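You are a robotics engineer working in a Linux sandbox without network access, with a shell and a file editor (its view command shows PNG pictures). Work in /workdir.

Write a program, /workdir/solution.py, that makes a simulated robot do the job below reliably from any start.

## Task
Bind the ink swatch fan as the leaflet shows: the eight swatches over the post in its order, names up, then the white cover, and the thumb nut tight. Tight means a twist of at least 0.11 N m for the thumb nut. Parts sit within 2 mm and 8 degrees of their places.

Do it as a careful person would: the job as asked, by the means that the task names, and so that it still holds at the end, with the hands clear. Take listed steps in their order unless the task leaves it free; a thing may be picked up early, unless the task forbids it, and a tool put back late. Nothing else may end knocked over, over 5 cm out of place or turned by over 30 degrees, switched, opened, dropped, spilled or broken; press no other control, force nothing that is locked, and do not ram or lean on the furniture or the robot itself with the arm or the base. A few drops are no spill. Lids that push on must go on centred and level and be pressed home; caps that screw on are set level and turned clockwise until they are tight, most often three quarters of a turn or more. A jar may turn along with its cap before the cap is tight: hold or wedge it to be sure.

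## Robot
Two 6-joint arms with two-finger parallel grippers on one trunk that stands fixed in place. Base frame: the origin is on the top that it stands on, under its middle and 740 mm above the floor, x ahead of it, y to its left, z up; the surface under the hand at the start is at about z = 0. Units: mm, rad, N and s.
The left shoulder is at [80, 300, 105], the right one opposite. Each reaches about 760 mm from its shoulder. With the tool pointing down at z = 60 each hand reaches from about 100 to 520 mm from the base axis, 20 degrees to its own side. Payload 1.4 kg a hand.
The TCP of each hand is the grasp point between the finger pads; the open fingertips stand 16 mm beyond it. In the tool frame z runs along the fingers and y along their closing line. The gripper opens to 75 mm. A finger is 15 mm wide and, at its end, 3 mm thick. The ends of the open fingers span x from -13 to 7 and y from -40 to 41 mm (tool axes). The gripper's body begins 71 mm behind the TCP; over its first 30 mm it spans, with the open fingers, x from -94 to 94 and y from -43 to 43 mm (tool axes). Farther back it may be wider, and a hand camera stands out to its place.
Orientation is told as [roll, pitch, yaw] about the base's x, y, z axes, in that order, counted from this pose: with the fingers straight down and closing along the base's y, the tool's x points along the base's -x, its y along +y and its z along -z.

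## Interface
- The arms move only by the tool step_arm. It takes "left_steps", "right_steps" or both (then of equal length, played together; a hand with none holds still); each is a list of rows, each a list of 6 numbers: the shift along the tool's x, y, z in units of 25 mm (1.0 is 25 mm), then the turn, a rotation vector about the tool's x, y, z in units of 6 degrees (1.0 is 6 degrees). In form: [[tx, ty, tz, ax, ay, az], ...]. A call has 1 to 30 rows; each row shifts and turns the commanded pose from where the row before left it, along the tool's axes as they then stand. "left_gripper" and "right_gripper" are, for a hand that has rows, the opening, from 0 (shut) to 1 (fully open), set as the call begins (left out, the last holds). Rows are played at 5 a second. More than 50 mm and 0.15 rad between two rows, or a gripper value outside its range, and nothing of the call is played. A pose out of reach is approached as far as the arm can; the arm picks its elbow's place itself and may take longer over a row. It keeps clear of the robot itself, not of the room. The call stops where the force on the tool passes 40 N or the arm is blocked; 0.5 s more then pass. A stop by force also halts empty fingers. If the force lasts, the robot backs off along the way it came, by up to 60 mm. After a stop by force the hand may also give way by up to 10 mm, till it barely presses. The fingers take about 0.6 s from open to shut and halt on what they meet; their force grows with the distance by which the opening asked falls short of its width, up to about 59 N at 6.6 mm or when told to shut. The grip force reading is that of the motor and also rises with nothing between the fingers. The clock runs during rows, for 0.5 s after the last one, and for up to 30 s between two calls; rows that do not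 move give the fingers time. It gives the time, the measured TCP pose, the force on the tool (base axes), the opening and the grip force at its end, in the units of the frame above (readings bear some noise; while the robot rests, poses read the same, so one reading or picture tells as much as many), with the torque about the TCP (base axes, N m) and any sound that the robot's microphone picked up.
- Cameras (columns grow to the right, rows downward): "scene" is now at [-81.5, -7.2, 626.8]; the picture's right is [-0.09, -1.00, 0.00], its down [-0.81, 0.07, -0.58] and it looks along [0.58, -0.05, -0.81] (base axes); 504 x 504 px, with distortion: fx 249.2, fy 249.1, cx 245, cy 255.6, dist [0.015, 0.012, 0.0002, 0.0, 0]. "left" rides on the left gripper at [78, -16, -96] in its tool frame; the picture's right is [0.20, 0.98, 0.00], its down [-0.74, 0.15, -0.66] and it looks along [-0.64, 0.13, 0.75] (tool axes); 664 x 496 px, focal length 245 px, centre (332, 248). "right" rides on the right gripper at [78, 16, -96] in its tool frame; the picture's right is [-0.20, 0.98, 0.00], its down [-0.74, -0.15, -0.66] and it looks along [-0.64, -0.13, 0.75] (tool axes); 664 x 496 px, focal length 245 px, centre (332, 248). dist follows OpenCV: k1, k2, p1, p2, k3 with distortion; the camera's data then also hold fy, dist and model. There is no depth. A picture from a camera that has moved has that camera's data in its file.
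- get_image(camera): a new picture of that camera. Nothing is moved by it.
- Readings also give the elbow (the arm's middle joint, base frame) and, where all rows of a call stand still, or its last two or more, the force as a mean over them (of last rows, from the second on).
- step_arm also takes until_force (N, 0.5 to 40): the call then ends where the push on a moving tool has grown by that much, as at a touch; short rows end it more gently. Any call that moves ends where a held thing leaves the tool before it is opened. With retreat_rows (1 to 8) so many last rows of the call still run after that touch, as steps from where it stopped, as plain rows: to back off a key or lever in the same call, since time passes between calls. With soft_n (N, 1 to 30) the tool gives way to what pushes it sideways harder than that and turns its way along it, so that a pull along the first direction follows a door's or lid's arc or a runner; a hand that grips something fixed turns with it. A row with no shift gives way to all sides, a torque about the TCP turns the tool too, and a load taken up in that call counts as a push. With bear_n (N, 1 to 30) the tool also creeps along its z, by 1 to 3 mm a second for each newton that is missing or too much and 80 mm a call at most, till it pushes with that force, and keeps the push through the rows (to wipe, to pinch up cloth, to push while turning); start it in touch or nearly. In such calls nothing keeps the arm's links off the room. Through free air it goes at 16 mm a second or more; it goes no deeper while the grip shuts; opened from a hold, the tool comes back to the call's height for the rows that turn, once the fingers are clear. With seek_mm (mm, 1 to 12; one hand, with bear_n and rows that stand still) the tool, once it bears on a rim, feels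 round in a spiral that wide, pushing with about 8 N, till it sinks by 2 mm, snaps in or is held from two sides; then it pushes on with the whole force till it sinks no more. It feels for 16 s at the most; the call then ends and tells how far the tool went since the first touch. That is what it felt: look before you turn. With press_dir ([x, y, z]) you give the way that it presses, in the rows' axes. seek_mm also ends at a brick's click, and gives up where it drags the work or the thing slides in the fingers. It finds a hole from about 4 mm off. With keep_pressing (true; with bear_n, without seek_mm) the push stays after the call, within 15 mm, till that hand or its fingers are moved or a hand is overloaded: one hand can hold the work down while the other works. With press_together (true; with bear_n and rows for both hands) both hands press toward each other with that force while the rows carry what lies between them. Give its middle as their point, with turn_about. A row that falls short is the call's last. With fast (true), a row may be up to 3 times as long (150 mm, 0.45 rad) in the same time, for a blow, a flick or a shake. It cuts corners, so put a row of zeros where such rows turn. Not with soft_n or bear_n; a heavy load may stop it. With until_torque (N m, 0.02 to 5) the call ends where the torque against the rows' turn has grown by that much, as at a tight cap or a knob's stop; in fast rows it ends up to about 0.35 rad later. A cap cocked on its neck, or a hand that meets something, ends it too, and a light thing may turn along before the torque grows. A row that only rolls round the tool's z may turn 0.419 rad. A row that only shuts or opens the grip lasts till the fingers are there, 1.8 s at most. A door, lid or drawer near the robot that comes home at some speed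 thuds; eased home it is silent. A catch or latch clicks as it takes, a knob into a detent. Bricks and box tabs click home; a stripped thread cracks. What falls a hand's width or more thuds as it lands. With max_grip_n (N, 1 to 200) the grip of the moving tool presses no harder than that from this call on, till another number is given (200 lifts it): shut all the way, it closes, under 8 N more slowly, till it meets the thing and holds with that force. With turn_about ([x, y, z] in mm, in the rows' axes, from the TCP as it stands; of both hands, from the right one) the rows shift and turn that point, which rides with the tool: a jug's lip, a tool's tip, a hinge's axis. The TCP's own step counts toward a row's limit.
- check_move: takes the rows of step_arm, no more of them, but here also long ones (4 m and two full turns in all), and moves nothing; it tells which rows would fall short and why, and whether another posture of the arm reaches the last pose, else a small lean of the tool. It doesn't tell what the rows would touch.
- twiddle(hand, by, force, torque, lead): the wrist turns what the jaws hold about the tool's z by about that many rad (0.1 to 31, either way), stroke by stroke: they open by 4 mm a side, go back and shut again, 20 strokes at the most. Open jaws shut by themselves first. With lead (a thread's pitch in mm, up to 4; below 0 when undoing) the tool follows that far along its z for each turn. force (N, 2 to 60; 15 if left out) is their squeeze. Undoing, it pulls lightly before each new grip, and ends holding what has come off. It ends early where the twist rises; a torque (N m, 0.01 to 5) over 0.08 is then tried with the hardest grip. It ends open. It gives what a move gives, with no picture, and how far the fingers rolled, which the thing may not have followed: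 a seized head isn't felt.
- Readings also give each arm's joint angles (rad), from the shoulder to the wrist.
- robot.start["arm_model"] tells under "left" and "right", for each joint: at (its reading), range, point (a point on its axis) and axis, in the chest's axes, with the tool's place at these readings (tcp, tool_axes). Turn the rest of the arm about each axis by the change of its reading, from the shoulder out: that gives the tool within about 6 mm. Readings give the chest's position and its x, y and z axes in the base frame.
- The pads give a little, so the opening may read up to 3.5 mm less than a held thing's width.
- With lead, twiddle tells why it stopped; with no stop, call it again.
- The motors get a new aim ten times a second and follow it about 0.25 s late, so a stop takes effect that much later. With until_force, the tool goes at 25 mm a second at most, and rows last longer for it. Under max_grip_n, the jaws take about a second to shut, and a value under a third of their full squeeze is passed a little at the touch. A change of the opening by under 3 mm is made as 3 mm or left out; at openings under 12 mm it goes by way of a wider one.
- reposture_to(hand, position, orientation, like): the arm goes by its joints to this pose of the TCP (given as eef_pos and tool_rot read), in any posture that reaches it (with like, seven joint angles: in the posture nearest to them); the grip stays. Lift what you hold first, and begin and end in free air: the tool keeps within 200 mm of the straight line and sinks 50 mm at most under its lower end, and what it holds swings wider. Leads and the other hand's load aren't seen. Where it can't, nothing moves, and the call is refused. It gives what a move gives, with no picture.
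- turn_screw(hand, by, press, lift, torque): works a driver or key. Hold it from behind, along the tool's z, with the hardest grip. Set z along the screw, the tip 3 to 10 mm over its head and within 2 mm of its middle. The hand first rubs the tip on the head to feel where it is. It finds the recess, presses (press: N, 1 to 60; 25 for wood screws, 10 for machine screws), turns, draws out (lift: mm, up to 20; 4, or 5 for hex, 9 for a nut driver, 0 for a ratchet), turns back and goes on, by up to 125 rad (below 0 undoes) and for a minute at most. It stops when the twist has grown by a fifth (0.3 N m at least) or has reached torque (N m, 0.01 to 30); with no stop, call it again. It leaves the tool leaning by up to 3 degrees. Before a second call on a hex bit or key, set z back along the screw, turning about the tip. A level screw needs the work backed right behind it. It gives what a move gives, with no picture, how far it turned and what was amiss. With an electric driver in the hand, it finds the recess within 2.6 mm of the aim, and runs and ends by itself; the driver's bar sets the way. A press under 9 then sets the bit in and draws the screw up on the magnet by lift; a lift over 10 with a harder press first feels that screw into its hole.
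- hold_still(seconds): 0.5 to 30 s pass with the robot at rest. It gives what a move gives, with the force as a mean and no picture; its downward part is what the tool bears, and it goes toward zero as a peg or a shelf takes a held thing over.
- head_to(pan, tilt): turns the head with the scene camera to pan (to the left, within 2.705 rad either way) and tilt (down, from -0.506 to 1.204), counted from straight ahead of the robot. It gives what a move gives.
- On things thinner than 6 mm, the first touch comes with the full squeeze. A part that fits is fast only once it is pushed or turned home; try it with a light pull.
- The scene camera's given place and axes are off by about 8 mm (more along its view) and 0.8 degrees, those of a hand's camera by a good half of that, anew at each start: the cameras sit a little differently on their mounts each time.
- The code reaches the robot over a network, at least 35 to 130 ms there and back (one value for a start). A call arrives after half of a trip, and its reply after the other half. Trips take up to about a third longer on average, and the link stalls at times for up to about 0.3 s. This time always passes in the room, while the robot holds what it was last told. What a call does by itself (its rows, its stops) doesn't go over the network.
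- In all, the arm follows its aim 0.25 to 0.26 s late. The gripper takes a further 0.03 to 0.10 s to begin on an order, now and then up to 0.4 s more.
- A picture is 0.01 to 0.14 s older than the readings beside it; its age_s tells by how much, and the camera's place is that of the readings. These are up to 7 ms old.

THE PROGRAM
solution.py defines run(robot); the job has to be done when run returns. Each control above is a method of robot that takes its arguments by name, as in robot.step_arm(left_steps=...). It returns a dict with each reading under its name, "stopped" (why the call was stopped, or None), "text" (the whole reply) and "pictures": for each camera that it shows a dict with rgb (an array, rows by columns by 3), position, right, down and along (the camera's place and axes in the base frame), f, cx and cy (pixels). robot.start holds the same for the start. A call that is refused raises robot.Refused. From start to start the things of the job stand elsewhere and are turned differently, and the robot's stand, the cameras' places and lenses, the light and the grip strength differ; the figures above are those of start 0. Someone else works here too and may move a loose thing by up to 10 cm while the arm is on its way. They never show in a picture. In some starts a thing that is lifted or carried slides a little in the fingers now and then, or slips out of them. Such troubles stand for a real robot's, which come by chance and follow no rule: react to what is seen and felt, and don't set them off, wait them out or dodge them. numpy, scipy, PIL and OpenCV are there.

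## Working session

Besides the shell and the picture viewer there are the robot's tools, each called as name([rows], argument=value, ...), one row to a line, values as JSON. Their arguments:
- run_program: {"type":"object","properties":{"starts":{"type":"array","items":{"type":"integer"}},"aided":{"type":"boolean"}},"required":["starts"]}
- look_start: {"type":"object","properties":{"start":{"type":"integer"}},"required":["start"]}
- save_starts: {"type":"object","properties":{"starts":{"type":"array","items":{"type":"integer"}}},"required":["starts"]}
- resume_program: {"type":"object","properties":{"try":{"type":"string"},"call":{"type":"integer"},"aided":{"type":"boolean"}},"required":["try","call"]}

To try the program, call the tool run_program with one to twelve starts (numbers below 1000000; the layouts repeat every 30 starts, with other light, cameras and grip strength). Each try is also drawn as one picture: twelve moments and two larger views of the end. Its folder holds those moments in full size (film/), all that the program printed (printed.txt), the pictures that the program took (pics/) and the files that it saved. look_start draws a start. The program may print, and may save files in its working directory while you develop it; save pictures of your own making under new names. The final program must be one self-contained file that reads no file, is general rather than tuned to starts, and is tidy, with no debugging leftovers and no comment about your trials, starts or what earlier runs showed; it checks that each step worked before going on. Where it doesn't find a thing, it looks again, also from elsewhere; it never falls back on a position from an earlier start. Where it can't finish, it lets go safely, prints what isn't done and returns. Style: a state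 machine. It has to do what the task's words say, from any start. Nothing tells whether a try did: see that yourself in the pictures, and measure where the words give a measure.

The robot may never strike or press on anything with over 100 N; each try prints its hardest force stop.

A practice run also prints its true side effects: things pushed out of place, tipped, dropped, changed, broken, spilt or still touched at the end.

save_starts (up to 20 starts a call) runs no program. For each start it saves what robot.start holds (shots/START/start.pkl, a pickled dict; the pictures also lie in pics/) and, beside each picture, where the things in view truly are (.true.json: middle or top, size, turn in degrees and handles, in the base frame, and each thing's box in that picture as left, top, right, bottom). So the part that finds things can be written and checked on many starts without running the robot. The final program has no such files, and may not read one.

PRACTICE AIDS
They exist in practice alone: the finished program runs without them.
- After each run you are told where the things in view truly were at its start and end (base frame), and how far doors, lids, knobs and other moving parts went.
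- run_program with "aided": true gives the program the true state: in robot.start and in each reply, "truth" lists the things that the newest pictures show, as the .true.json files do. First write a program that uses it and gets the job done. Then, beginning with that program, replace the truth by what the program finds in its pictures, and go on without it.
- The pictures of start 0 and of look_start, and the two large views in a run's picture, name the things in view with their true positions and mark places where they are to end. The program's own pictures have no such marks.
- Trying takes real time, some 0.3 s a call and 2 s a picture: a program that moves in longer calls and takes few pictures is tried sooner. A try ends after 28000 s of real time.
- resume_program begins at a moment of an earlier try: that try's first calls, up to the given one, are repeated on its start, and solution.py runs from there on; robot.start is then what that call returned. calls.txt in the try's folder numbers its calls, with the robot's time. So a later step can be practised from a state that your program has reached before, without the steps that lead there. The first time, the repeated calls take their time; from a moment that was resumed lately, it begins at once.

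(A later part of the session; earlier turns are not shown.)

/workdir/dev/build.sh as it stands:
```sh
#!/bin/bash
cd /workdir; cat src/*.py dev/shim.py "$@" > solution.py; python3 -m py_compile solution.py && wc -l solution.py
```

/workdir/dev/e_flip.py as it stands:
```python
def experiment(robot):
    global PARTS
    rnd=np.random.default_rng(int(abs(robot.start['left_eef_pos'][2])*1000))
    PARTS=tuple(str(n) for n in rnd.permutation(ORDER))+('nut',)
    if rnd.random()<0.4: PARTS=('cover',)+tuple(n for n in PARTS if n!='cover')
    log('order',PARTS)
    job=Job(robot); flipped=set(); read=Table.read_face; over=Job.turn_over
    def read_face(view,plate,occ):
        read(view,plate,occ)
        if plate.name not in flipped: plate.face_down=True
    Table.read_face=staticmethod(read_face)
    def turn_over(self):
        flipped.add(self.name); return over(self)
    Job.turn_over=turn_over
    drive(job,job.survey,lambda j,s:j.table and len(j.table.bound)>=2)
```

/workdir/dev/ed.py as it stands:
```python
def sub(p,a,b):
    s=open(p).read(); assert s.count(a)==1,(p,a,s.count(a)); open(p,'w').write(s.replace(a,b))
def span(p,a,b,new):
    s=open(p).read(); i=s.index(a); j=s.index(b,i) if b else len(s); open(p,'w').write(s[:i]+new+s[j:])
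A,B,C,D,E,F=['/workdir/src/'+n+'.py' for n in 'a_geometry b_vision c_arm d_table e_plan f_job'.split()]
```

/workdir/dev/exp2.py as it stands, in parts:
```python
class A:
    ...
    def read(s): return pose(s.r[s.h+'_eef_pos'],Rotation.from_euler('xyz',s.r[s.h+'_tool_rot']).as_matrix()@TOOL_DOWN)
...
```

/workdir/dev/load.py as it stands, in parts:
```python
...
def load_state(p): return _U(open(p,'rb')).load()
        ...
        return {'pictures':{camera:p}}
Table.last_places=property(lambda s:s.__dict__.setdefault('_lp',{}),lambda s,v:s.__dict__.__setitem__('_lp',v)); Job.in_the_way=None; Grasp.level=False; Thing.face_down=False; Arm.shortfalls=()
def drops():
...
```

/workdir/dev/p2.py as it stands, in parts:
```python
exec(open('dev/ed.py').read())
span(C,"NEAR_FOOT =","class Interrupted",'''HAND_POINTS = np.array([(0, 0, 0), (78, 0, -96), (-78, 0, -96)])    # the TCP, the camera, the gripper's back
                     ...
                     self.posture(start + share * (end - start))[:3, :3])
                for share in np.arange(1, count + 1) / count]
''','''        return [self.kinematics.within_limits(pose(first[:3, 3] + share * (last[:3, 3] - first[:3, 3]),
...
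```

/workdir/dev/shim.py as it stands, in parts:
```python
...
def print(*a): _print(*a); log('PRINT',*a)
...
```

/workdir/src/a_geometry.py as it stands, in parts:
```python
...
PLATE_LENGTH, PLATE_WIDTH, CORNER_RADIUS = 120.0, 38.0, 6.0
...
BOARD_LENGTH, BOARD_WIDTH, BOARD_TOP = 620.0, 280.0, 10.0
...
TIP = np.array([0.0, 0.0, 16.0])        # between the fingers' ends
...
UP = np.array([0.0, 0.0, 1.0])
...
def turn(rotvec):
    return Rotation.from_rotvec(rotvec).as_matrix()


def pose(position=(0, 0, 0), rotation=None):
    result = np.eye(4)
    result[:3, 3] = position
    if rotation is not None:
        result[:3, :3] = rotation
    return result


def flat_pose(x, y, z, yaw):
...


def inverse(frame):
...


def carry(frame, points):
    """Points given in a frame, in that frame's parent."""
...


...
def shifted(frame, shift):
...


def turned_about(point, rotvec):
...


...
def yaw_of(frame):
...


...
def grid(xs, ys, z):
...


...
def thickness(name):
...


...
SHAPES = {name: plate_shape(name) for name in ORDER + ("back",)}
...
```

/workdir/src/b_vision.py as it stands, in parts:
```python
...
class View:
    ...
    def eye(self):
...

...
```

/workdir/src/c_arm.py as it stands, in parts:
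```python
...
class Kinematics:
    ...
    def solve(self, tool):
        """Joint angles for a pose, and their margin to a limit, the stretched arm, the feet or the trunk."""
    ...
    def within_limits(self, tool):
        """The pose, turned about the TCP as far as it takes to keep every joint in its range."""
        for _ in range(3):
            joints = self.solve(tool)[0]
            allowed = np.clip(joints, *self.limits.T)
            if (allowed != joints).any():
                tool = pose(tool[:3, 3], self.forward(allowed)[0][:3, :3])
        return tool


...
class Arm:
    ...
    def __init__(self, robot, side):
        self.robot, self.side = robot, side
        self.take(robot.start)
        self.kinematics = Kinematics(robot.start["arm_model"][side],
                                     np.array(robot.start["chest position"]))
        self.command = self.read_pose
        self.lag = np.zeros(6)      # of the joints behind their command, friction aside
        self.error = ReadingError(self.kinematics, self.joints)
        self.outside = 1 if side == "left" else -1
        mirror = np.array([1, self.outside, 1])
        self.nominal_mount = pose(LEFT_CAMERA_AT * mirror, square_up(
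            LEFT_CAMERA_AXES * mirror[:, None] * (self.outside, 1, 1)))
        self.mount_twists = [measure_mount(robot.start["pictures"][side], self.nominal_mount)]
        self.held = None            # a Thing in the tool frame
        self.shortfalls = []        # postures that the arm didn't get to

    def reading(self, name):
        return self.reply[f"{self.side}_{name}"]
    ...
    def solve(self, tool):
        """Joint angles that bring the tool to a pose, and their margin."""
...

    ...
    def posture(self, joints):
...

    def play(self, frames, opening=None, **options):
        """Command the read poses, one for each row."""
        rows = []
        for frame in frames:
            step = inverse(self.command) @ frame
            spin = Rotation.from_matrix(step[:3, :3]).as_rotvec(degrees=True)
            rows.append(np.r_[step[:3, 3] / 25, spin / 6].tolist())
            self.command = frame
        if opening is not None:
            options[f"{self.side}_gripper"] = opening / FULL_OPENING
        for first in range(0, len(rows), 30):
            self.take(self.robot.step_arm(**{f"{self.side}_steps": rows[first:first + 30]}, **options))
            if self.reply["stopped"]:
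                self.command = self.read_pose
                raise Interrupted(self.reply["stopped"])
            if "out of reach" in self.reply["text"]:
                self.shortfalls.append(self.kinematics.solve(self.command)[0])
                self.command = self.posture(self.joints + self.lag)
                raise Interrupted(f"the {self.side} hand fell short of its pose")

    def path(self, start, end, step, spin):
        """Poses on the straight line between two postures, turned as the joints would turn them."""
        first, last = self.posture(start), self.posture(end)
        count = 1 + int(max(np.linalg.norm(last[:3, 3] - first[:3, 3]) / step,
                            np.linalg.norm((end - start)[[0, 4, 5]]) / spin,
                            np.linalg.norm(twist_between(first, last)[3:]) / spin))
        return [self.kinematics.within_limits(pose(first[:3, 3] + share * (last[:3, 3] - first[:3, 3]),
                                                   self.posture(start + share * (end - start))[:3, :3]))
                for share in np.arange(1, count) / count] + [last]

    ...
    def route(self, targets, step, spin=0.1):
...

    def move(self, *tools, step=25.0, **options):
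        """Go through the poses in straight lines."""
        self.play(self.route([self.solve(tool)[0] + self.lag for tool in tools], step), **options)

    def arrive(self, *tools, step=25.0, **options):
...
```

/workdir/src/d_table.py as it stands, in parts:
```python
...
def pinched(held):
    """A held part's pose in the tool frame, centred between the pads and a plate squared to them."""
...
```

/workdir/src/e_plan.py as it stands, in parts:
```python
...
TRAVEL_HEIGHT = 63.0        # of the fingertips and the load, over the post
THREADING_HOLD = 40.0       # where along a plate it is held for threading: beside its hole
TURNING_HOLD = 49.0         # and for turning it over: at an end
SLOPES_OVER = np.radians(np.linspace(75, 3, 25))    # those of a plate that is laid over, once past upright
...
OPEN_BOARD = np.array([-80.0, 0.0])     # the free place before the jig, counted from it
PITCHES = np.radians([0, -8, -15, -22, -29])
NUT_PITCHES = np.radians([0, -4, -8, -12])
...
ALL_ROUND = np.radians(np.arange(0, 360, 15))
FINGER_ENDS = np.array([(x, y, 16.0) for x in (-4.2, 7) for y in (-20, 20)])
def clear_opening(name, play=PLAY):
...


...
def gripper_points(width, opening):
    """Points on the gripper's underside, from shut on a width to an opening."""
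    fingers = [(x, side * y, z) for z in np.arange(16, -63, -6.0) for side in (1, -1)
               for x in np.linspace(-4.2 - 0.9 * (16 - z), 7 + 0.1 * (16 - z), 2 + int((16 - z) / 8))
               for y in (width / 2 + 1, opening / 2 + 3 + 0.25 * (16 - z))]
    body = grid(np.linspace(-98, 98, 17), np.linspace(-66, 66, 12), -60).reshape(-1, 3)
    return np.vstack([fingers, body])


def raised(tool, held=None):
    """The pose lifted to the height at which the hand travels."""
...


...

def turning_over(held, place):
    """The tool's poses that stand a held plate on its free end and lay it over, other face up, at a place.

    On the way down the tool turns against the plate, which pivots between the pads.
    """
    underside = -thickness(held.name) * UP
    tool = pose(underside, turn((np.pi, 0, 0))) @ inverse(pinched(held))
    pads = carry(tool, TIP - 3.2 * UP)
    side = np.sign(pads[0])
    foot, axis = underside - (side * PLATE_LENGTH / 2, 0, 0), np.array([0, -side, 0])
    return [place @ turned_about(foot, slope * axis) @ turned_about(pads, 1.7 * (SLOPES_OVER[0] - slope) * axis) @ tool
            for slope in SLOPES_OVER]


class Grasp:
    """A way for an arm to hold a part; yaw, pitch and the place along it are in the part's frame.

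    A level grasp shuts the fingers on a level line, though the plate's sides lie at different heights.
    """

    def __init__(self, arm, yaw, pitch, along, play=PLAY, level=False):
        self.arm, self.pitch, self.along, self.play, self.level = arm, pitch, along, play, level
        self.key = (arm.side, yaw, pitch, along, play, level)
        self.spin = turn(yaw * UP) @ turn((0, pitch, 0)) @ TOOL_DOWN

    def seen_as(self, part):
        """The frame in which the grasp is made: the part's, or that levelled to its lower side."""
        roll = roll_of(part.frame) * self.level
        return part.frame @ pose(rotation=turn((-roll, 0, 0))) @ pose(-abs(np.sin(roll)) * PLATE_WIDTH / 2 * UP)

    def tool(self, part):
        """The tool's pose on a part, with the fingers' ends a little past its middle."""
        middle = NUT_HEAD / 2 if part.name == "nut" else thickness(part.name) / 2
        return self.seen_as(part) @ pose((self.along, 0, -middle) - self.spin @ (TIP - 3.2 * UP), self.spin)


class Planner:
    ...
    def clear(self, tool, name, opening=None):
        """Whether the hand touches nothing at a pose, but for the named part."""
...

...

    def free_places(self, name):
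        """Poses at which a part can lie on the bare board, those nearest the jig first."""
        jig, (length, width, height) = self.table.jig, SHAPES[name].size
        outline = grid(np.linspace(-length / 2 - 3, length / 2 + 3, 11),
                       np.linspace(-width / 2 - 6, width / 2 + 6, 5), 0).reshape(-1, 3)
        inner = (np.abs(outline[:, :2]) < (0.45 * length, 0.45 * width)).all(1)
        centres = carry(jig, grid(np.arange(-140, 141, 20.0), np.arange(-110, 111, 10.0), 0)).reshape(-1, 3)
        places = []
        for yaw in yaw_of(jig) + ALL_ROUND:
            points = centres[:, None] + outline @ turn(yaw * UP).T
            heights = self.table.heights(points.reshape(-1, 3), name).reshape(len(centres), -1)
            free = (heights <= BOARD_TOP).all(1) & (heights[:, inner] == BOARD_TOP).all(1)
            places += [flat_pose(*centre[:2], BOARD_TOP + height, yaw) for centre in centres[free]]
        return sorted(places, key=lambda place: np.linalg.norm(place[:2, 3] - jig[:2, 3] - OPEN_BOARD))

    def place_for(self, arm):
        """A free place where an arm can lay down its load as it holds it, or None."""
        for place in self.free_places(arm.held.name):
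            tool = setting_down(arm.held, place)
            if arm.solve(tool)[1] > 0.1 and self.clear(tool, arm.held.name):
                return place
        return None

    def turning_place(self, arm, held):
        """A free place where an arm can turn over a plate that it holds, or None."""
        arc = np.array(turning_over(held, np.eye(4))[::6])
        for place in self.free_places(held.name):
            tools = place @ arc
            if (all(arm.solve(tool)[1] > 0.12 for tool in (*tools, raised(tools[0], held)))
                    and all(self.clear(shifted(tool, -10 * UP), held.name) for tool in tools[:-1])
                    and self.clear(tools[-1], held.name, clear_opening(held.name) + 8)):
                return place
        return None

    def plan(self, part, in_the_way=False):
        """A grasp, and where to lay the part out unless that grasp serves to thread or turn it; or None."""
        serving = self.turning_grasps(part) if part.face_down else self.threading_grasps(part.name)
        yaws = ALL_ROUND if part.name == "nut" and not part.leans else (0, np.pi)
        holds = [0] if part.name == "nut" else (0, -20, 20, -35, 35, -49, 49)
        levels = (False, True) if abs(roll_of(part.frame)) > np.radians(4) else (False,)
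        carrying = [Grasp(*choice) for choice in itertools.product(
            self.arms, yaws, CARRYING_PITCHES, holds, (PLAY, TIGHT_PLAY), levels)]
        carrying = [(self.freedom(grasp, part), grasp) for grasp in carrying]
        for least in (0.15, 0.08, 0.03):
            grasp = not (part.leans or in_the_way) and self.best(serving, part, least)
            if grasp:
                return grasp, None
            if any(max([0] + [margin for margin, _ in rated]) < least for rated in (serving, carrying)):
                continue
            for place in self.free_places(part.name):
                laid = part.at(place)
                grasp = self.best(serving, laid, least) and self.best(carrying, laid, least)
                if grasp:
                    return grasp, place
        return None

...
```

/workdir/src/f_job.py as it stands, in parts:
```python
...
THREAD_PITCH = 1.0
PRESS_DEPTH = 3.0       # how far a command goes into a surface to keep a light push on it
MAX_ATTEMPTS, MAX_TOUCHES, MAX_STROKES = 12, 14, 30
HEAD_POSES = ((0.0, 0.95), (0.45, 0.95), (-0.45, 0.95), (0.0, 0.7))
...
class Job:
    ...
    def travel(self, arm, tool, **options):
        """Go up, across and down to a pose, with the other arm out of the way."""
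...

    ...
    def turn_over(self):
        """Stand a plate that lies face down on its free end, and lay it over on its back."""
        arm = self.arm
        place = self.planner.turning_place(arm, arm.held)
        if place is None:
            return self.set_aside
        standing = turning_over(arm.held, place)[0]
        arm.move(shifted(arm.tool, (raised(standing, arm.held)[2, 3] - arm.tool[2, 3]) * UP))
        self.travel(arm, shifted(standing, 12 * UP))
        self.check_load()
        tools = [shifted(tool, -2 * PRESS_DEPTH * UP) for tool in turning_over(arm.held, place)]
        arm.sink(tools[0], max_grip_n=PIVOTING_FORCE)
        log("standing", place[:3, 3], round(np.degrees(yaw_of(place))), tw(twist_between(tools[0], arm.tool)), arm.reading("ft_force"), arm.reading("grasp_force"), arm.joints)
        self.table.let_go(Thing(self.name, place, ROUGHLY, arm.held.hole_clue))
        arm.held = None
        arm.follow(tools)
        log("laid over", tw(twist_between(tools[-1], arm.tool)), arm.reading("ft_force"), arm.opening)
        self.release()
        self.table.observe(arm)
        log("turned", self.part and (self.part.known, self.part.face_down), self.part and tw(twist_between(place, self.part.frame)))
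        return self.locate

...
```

View /workdir/view/t.png

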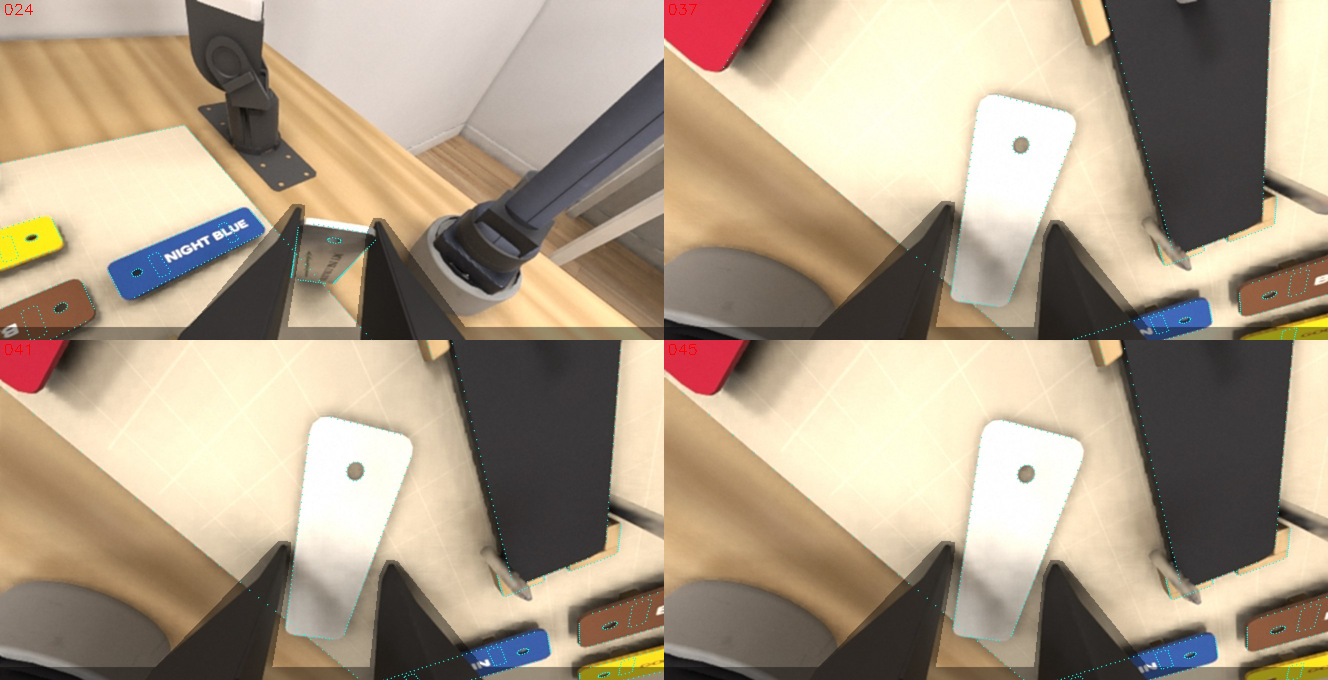

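```bash
cd /workdir; cat > dev/p3.py <<'EOF'
exec(open('dev/ed.py').read())
span(E,"def turning_over(","class Grasp:",'''def turning_over(held, place):
    """The tool's poses that stand a held plate on its free end and lay it over, other face up, at a place.

    On the way down the tool turns against the plate, which pivots between the pads.
    """
    underside = -thickness(held.name) * UP
    tool = pose(underside, turn((np.pi, 0, 0))) @ inverse(pinched(held))
    pads = carry(tool, TIP) * (1, 0, 0) + underside / 2
    side = np.sign(pads[0])
    foot, axis = underside - (side * PLATE_LENGTH / 2, 0, 0), np.array([0, -side, 0])
    tools = [shifted(place, -2 * PRESS_DEPTH * np.sin(slope) * UP) @ turned_about(foot, slope * axis)
             @ turned_about(pads, 1.7 * (SLOPES_OVER[0] - slope) * axis) @ tool for slope in SLOPES_OVER]
    floor = carry(place, underside)[2]
    return [shifted(tool, max(floor - carry(tool, FINGER_ENDS)[:, 2].min(), 0) * UP) for tool in tools]


''')
sub(F,"PRESS_DEPTH = 3.0       # how far a command goes into a surface to keep a light push on it\n","")
sub(E,"THREADING_HOLD = 40.0","PRESS_DEPTH = 3.0           # how far a command goes into a surface to keep a light push on it\nTHREADING_HOLD = 40.0")
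sub(E,"for y in (width / 2 + 1, opening / 2 + 3 + 0.25 * (16 - z))]","for y in np.linspace(width / 2 + 1, opening / 2 + 3 + 0.25 * (16 - z), 3)]")
span(E,"        arc = np.array(turning_over(","    def plan(",'''        arc = np.array(turning_over(held, np.eye(4))[::2])
        for place in self.free_places(held.name):
            tools = place @ arc
            if (all(arm.solve(tool)[1] > 0.12 for tool in (*tools[::4], raised(tools[0], held)))
                    and all(self.clear(shifted(tool, -6 * UP), held.name) for tool in tools[:-2])
                    and self.clear(tools[-1], held.name, clear_opening(held.name) + 8)):
                return place
        return None

''')
sub(F,"        self.travel(arm, shifted(standing, 12 * UP))\n","        self.travel(arm, shifted(standing, 18 * UP))\n")
sub(F,"tools = [shifted(tool, -2 * PRESS_DEPTH * UP) for tool in turning_over(arm.held, place)]","tools = turning_over(arm.held, place)")
sub(C,"for share in np.arange(1, count) / count] + [last]","for share in np.arange(1, count + 1) / count]")
sub(C,"allowed = np.clip(joints, *self.limits.T)","allowed = np.clip(joints, *(self.limits + (0.01, -0.01)).T)")
sub(C,'''        self.shortfalls = []        # postures that the arm didn't get to
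''','''        self.shortfalls = []        # postures that the arm didn't get to
        self.adrift = False         # whether the last of them has left the commanded pose in doubt
''')
sub(C,"                self.command = self.posture(self.joints + self.lag)\n","                self.command, self.adrift = self.posture(self.joints + self.lag), True\n")
sub(C,'''        """Go through the poses in straight lines."""
        self.play(self.route([self.solve(tool)[0] + self.lag for tool in tools], step), **options)
''','''        """Go through the poses in straight lines, and end in free air."""
        self.play(self.route([self.solve(tool)[0] + self.lag for tool in tools], step), **options)
        if self.adrift:
            self.command, self.adrift = self.posture(self.joints + self.lag), False
''')
sub(C,'"""Go through the poses in straight lines, and end in free air."""','"""Go through the poses in straight lines."""')
EOF
python3 dev/p3.py; sed -i "s/Arm.shortfalls=()/Arm.shortfalls=(); Arm.adrift=False; Job.interruptions=0/" dev/load.py
cat > dev/x37.py <<'EOF'
exec(open('dev/load.py').read())
for p in sorted(glob.glob('runs/028_start*/s/*_turn_over.pkl')):
    if int(os.path.basename(p)[:3])>75: continue
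    j=load_state(p); t0=time.time(); pl=j.planner.turning_place(j.arm,j.arm.held)
    print(p[5:],j.arm.side,j.arm.held.frame[:3,3].round(),None if pl is None else ((pl-j.table.jig)[:2,3].round(),round(np.degrees(yaw_of(pl)))),round(time.time()-t0,1))
EOF
python3 dev/x37.py
```

```text
028_start1/s/021_turn_over.pkl left [-46.   0.  33.] None 1.1
028_start1/s/073_turn_over.pkl right [-37.   0.  38.] None 1.0
028_start11/s/023_turn_over.pkl right [-47.  -1.  33.] (array([-80.,   0.]), -75) 0.6
028_start11/s/027_turn_over.pkl right [-47.  -1.  33.] (array([-80.,   0.]), -75) 0.7
028_start11/s/031_turn_over.pkl right [-47.  -1.  33.] (array([-80.,   0.]), -75) 0.6
028_start18/s/021_turn_over.pkl left [-46.  -0.  35.] (array([-90.,  -2.]), -164) 0.6
028_start18/s/039_turn_over.pkl left [-54.   4.  50.] (array([-90.,  -2.]), -164) 0.7
028_start18/s/060_turn_over.pkl left [-40.   0.  39.] (array([-90.,  -2.]), -164) 0.6
028_start18/s/074_turn_over.pkl left [-40.  -0.  40.] (array([-90.,  -2.]), -164) 0.6
028_start2/s/021_turn_over.pkl left [-46.   0.  33.] (array([-100.,   20.]), 60) 0.7
028_start2/s/038_turn_over.pkl left [-40.   0.  40.] (array([-100.,   20.]), 60) 0.8
028_start2/s/052_turn_over.pkl left [-40.  -0.  40.] (array([-100.,   20.]), 60) 0.8
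028_start2/s/066_turn_over.pkl left [-38.  -0.  39.] (array([-100.,   20.]), 60) 0.8
028_start3/s/021_turn_over.pkl left [-46.  -0.  33.] (array([-90.,   0.]), -165) 0.6
028_start3/s/039_turn_over.pkl left [-41.   1.  39.] (array([-90.,   0.]), 180) 0.6
028_start3/s/053_turn_over.pkl left [-38.   1.  39.] (array([-90.,   0.]), 180) 0.6
028_start3/s/067_turn_over.pkl left [-40.  -0.  40.] (array([-90.,   0.]), 180) 0.6
028_start6/s/021_turn_over.pkl left [-44.   0.  35.] (array([-90.,  19.]), -164) 0.6
028_start6/s/038_turn_over.pkl left [-40.  -0.  39.] (array([-90.,  19.]), -164) 0.6
028_start6/s/055_turn_over.pkl left [-37.   1.  38.] (array([-90.,  19.]), -164) 0.6
028_start6/s/069_turn_over.pkl left [-40.   1.  40.] (array([-90.,  -1.]), -164) 0.6
```

```bash
cd /workdir; cat > dev/x38.py <<'EOF'
exec(open('dev/load.py').read())
for p in ['runs/028_start1/s/021_turn_over.pkl','runs/028_start1/s/073_turn_over.pkl','runs/028_start11/s/023_turn_over.pkl','runs/028_start2/s/038_turn_over.pkl']:
    j=load_state(p); P=j.planner; arm=j.arm; held=arm.held; arc=np.array(turning_over(held,np.eye(4))[::2]); R=[]
    for place in P.free_places(held.name):
        tools=place@arc; m=[arm.solve(t)[1] for t in (*tools[::4],raised(tools[0],held))]
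        if min(m)>0.03: R.append(((place-j.table.jig)[:2,3].round(),round(np.degrees(yaw_of(place))),np.round(m,2),''.join('.' if P.clear(shifted(t,-6*UP),held.name) else 'x' for t in tools[:-2]),P.clear(tools[-1],held.name,60)))
    print(p,len(P.free_places(held.name)),len(R)); 
    for r in R[:25]: print('  ',*r)
EOF
python3 dev/x38.py
```

```text
runs/028_start1/s/021_turn_over.pkl 390 18
   [-90.   0.] 180 [0.25 0.04 0.04 0.04 0.25] ........... True
   [-90.   0.] 45 [0.17 0.47 0.59 0.54 0.17] ..x.......x False
   [-90. -20.] 45 [0.18 0.47 0.59 0.5  0.18] ...x......x False
   [-90.  20.] 180 [0.25 0.04 0.04 0.04 0.25] ........... True
   [-90.  20.] 45 [0.17 0.48 0.56 0.6  0.17] ..x........ False
   [-90. -40.] 45 [0.13 0.46 0.53 0.45 0.13] x....x..... False
   [-90.  40.] 180 [0.25 0.04 0.04 0.04 0.25] ........... True
   [-90.  40.] 45 [0.19 0.46 0.52 0.65 0.19] .x......... False
   [-90.  60.] 180 [0.25 0.04 0.04 0.04 0.25] ........... True
   [80. -0.] 60 [0.17 0.4  0.4  0.45 0.17] xxxxxxxxxxx False
   [ 80. -20.] 60 [0.17 0.42 0.41 0.43 0.17] xxxxxxxxxxx False
   [80. 20.] 60 [0.18 0.33 0.38 0.48 0.18] xxxxxxxxxxx False
   [90. -0.] 60 [0.17 0.35 0.37 0.42 0.17] xxxxxxxxxxx False
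   [ 90. -20.] 60 [0.17 0.39 0.38 0.39 0.17] xxxxxxxxxxx False
   [90. 20.] 60 [0.18 0.29 0.34 0.45 0.18] xxxxxxxxxxx False
   [100.  -0.] 60 [0.17 0.3  0.33 0.39 0.17] xxxxxxxxxxx False
   [100. -20.] 60 [0.17 0.35 0.34 0.36 0.17] xxxxxxxxxxx False
   [100.  20.] 60 [0.18 0.24 0.31 0.41 0.13] xxxxxxxxxxx False
runs/028_start1/s/073_turn_over.pkl 366 25
   [-80.   0.] 120 [0.18 0.47 0.61 0.47 0.18] xx.......xx False
   [-90.   0.] 120 [0.18 0.47 0.59 0.44 0.18] x.......... False
   [-90.   0.] 135 [0.24 0.38 0.48 0.65 0.1 ] .x.x......x False
   [-90.   0.] 0 [0.24 0.04 0.04 0.04 0.23] ........... True
   [-90.   0.] 15 [0.06 0.04 0.04 0.04 0.06] ........... True
   [-80. -20.] 120 [0.18 0.49 0.62 0.55 0.18] x.......... False
   [-100.    0.] 120 [0.08 0.47 0.56 0.42 0.08] x.......... True
   [-90. -20.] 120 [0.17 0.49 0.64 0.53 0.17] x.......... True
   [-90. -20.] 15 [0.11 0.04 0.04 0.04 0.11] ........... True
   [-90.  20.] 135 [0.21 0.45 0.53 0.65 0.21] .xx.x...... False
   [-90.  20.] 0 [0.24 0.04 0.04 0.04 0.23] ........... True
   [-100.  -20.] 120 [0.17 0.48 0.64 0.51 0.17] x.......... True
   [-90.  40.] 135 [0.19 0.5  0.57 0.58 0.19] x.xx.x..... True
   [-90.  40.] 0 [0.23 0.04 0.04 0.04 0.23] ........... True
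   [-90.  60.] 0 [0.23 0.04 0.04 0.04 0.22] ........... True
   [70. -0.] 105 [0.09 0.47 0.49 0.4  0.09] ......xxxxx False
   [ 70. -20.] 105 [0.17 0.47 0.57 0.46 0.17] ......xxxxx False
   [80. -0.] 105 [0.13 0.47 0.5  0.41 0.13] .xxxxxxxxxx False
   [ 80. -20.] 105 [0.17 0.47 0.57 0.47 0.17] .xxxxxxxxxx False
   [90. -0.] 105 [0.17 0.47 0.5  0.42 0.17] xxxxxxxxxxx False
   [ 90. -20.] 105 [0.17 0.47 0.58 0.48 0.17] xxxxxxxxxxx False
   [100.  -0.] 105 [0.18 0.47 0.51 0.42 0.18] xxxxxxxxxxx False
   [100. -20.] 105 [0.17 0.47 0.58 0.48 0.17] xxxxxxxxxxx False
   [110.  -0.] 105 [0.18 0.47 0.52 0.43 0.18] xxxxxxxxxxx False
   [110. -20.] 105 [0.17 0.47 0.56 0.49 0.17] xxxxxxxxxxx False
runs/028_start11/s/023_turn_over.pkl 390 52
   [-80.   0.] -75 [0.19 0.48 0.48 0.45 0.19] ........... True
   [-80.   0.] -60 [0.24 0.41 0.51 0.54 0.2 ] x........xx False
   [-70.   0.] -75 [0.2  0.49 0.52 0.5  0.2 ] .........xx False
   [-90.   0.] 180 [0.26 0.04 0.04 0.04 0.26] ........... True
   [-90.   0.] -75 [0.11 0.44 0.44 0.41 0.11] x.......... True
   [-90.   0.] -60 [0.23 0.43 0.5  0.49 0.23] x.........x False
   [-80. -20.] -75 [0.19 0.47 0.38 0.36 0.19] ........... True
   [-80. -20.] -60 [0.29 0.32 0.45 0.44 0.03] ........... False
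   [-100.    0.] -60 [0.22 0.45 0.46 0.45 0.22] .x......... True
   [-80.  20.] -60 [0.2  0.52 0.58 0.64 0.2 ] .x.x.....xx False
   [-70. -20.] -75 [0.19 0.51 0.43 0.41 0.19] ........... False
   [-90. -20.] -75 [0.19 0.43 0.34 0.31 0.19] ........... True
   [-90. -20.] -60 [0.28 0.34 0.4  0.39 0.06] ........... True
   [-90.  20.] 180 [0.25 0.04 0.04 0.04 0.25] ........... True
   [-90.  20.] -60 [0.19 0.51 0.59 0.59 0.19] ...x......x False
   [-100.  -20.] -75 [0.19 0.4  0.29 0.27 0.19] ........... True
   [-100.  -20.] -60 [0.27 0.35 0.36 0.35 0.09] x.......... True
   [-100.   20.] -60 [0.19 0.51 0.57 0.55 0.19] ..x.......x False
   [-110.  -20.] -75 [0.19 0.36 0.25 0.22 0.19] ........... True
   [-80. -40.] -90 [0.05 0.33 0.23 0.19 0.05] ........... True
   [-70. -40.] -90 [0.08 0.36 0.28 0.24 0.08] ........... True
   [-90.  40.] 180 [0.24 0.04 0.04 0.04 0.24] ........... True
   [-60. -40.] -90 [0.11 0.39 0.33 0.29 0.11] ........... True
   [-90.  60.] 180 [0.24 0.04 0.04 0.04 0.24] ........... True
   [ 60. -20.] -90 [0.05 0.48 0.58 0.48 0.05] ........... True
runs/028_start2/s/038_turn_over.pkl 366 29
   [-80.  -0.] 60 [0.19 0.49 0.63 0.58 0.19] .x......... False
   [-90.  -0.] -180 [0.19 0.27 0.1  0.12 0.19] ........... True
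   [-90.  -0.] 60 [0.2  0.49 0.65 0.56 0.2 ] .x......... True
   [-80.  20.] 60 [0.2  0.5  0.58 0.65 0.2 ] x.......... False
   [-100.   -0.] 60 [0.2  0.49 0.66 0.54 0.2 ] .xx........ True
   [-80. -20.] 60 [0.2  0.49 0.62 0.52 0.2 ] ..x.......x False
   [-90.  20.] -180 [0.18 0.27 0.1  0.12 0.18] ........... True
   [-90.  20.] -165 [0.25 0.3  0.14 0.15 0.04] ........... True
   [-90.  20.] 60 [0.19 0.5  0.6  0.63 0.19] x.......... True
   [-90. -20.] 60 [0.19 0.49 0.6  0.5  0.19] ..xx......x False
   [-100.   20.] 60 [0.19 0.5  0.62 0.61 0.19] ........... True
   [-100.  -20.] 60 [0.12 0.49 0.58 0.48 0.12] ...x....... True
   [-90.  40.] -180 [0.16 0.27 0.1  0.12 0.16] ........... True
   [-90. -40.] 45 [0.22 0.34 0.42 0.57 0.14] ....x...... True
   [-90.  60.] -180 [0.14 0.27 0.1  0.12 0.14] ........... True
   [70.  0.] 75 [0.17 0.49 0.54 0.48 0.17] .......xxxx False
   [70. 20.] 75 [0.2  0.49 0.55 0.54 0.2 ] .......xxxx False
   [80.  0.] 75 [0.2  0.49 0.51 0.49 0.2 ] ..xxxxxxxxx False
   [80. 20.] 75 [0.2  0.49 0.52 0.53 0.2 ] ..xxxxxxxxx False
   [ 80. -20.] 75 [0.04 0.45 0.5  0.44 0.04] ..xxxxxxxxx False
   [90.  0.] 75 [0.21 0.49 0.48 0.49 0.21] xxxxxxxxxxx False
   [90. 20.] 75 [0.2  0.49 0.49 0.5  0.2 ] xxxxxxxxxxx False
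   [ 90. -20.] 75 [0.07 0.46 0.47 0.45 0.07] xxxxxxxxxxx False
   [100.   0.] 75 [0.2  0.47 0.45 0.46 0.2 ] xxxxxxxxxxx False
   [100.  20.] 75 [0.19 0.47 0.46 0.47 0.19] xxxxxxxxxxx False
```

```bash
cd /workdir; cat > dev/p4.py <<'EOF'
exec(open('dev/ed.py').read())
span(E,"    def free_places(","    def place_for(",'''    def free_places(self, name, stations=BESIDE_JIG):
        """Poses at which a part can lie flat, at these distances along the board; those nearest the jig first."""
        jig, (length, width, height) = self.table.jig, SHAPES[name].size
        outline = grid(np.linspace(-length / 2 - 3, length / 2 + 3, 11),
                       np.linspace(-width / 2 - 6, width / 2 + 6, 5), 0).reshape(-1, 3)
        inner = (np.abs(outline[:, :2]) < (0.45 * length, 0.45 * width)).all(1)
        centres = carry(jig, grid(stations, np.arange(-110, 111, 10.0), 0)).reshape(-1, 3)
        places = []
        for yaw in yaw_of(jig) + ALL_ROUND:
            points = centres[:, None] + outline @ turn(yaw * UP).T
            heights = self.table.heights(points.reshape(-1, 3), name).reshape(len(centres), -1)
            floors = heights[:, inner].min(1)
            free = heights.max(1) <= np.minimum(floors, BOARD_TOP)
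            places += [flat_pose(*centre[:2], floor + height, yaw) for centre, floor in zip(centres[free], floors[free])]
        return sorted(places, key=lambda place: np.linalg.norm(place[:2, 3] - jig[:2, 3] - OPEN_BOARD))

''')
sub(E,"        for place in self.free_places(held.name):\n            tools","        for place in self.free_places(held.name, BESIDE_JIG + BEYOND_BOARD):\n            tools")
sub(E,"PITCHES = np.radians([0, -8, -15, -22, -29])","BESIDE_JIG, BEYOND_BOARD = tuple(range(-140, 141, 20)), (-380, -360, -340, 340, 360, 380)\nPITCHES = np.radians([0, -8, -15, -22, -29])")
EOF
python3 dev/p4.py; python3 dev/x37.py | head -4; timeout 500 python3 dev/x36.py | cut -c1-250
```

```text
028_start1/s/021_turn_over.pkl left [-46.   0.  33.] (array([-19., 380.]), 150) 1.8
028_start1/s/073_turn_over.pkl right [-37.   0.  38.] (array([ -31., -360.]), 15) 1.3
028_start11/s/023_turn_over.pkl right [-47.  -1.  33.] (array([-80.,   0.]), -75) 0.8
028_start11/s/027_turn_over.pkl right [-47.  -1.  33.] (array([-80.,   0.]), -75) 0.8
(320.0, -90.0) ('l', np.float64(-49.0)) ('l', np.float64(49.0)) ('r', np.float64(-49.0)) ('r', np.float64(49.0)) blu:r0/0→(-80,0,90) ('l', np.float64(49.0), True) turn at(-90,0,180) [ 1.   0.2  2.   0.5  1.3 -0.5] [ 1.5  0.6  1.8  0.6  2.9 -1.8] [ 1.
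(270.0, -40.0) ('l', np.float64(-49.0)) ('l', np.float64(49.0)) ('r', np.float64(-49.0)) ('r', np.float64(49.0)) blu:r0/0→(-80,0,90) ('l', np.float64(49.0), True) turn at(-80,60,45) [ 1.1 -0.   2.3  0.4  1.3 -0.4] [0.6 0.5 2.  1.2 0.3 1. ] [0.6 0.2 2
(320.0, 10.0) ('l', np.float64(-49.0)) ('l', np.float64(49.0)) ('r', np.float64(-49.0)) ('r', np.float64(49.0)) bro:l-29/49 turn at(-90,0,180) [1.1 0.8 1.1 1.  2.  1. ] [ 1.5  0.3  2.3  0.3  2.9 -1.8] [ 1.5  0.2  2.1  0.8  2.  -1.6] 2.3 3.2
(320.0, 60.0) ('l', np.float64(-49.0)) ('l', np.float64(49.0)) ('r', np.float64(-49.0)) ('r', np.float64(49.0)) cov:l-29/49 turn at(-90,0,180) [ 0.2 -0.2  2.4  0.4  1.7  0.2] [ 1.5  0.1  2.5  0.2  2.9 -1.9] [ 1.5  0.   2.4  0.8  2.  -1.6] 2.1 2.9
(270.0, 60.0) ('l', np.float64(-49.0)) ('l', np.float64(49.0)) ('r', np.float64(-49.0)) ('r', np.float64(49.0)) red:l0/0→(-80,0,90) ('l', np.float64(49.0), True) turn at(-100,20,60) [ 0.8 -0.3  2.5  0.5  1.2 -0.7] [0.4 0.1 2.5 0.8 0.3 1.3] [ 0.4 -0.1
(370.0, 10.0) ('l', np.float64(-49.0)) ('l', np.float64(49.0)) ('r', np.float64(-49.0)) ('r', np.float64(49.0)) ora:l-29/-49 turn at(-90,0,15) [0.5 0.2 2.1 0.5 1.8 0.5] [ 1.4  0.5  1.9  0.9  2.9 -1.4] [ 1.4  0.4  1.9  0.9  2.  -1.5] 3.1 3.9
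(370.0, 60.0) ('l', np.float64(-49.0)) ('l', np.float64(49.0)) ('r', np.float64(-49.0)) ('r', np.float64(49.0)) gre:l0/0→(-80,0,-120) ('r', np.float64(49.0), True) turn at(-90,0,165) [ 1.   0.2  2.1  0.4  1.5 -0.1] [ 1.4  0.8  1.5  1.2  2.9 -1.3] [ 1
(270.0, 10.0) ('l', np.float64(-49.0)) ('l', np.float64(49.0)) ('r', np.float64(-49.0)) ('r', np.float64(49.0)) cov:l-29/49 turn at(-80,60,60) [ 0.5 -0.3  2.5  0.5  1.8  0.4] [0.4 0.2 2.4 0.8 0.3 1.3] [0.4 0.  2.4 0.8 1.1 1.4] 3.1 4.3
(320.0, -40.0) ('l', np.float64(-49.0)) ('l', np.float64(49.0)) ('r', np.float64(-49.0)) ('r', np.float64(49.0)) yel:r-29/49 turn at(-90,0,180) [ 0.3 -0.2  2.4  0.4  1.7  0.2] [ 1.5  0.2  2.4  0.2  2.9 -1.9] [ 1.5  0.1  2.3  0.8  2.  -1.6] 2.7 3.7
(270.0, -90.0) ('l', np.float64(-49.0)) ('l', np.float64(49.0)) ('r', np.float64(-49.0)) ('r', np.float64(49.0)) yel:r0/-20→(-80,0,120) ('l', np.float64(49.0), True) turn at(-80,60,45) [1.3 0.1 2.1 0.4 1.7 0.2] [0.8 0.5 2.  0.8 0.2 1.4] [0.7 0.3 2.  
(370.0, 110.0) ('l', np.float64(-49.0)) ('l', np.float64(49.0)) ('r', np.float64(-49.0)) ('r', np.float64(49.0)) gre:l0/0→(-80,0,-120) ('r', np.float64(49.0), True) turn at(-80,-380,135) [1.1 0.3 1.9 0.4 1.6 0. ] [ 0.8  0.1  2.6  0.7  2.9 -1.3] [ 0.9
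(370.0, -40.0) ('l', np.float64(-49.0)) ('l', np.float64(49.0)) ('r', np.float64(-49.0)) ('r', np.float64(49.0)) gre:l0/49→(-80,0,90) ('l', np.float64(49.0), True) turn at(-90,0,-165) [ 0.8  0.2  2.   0.5  1.2 -0.7] [ 1.4  0.7  1.6  1.1  2.9 -1.3] [ 
```

```bash
cd /workdir; sed -i "/rnd.random()<0.4/d" dev/e_flip.py; dev/build.sh dev/e_flip.py
```

```text
2177 solution.py
```

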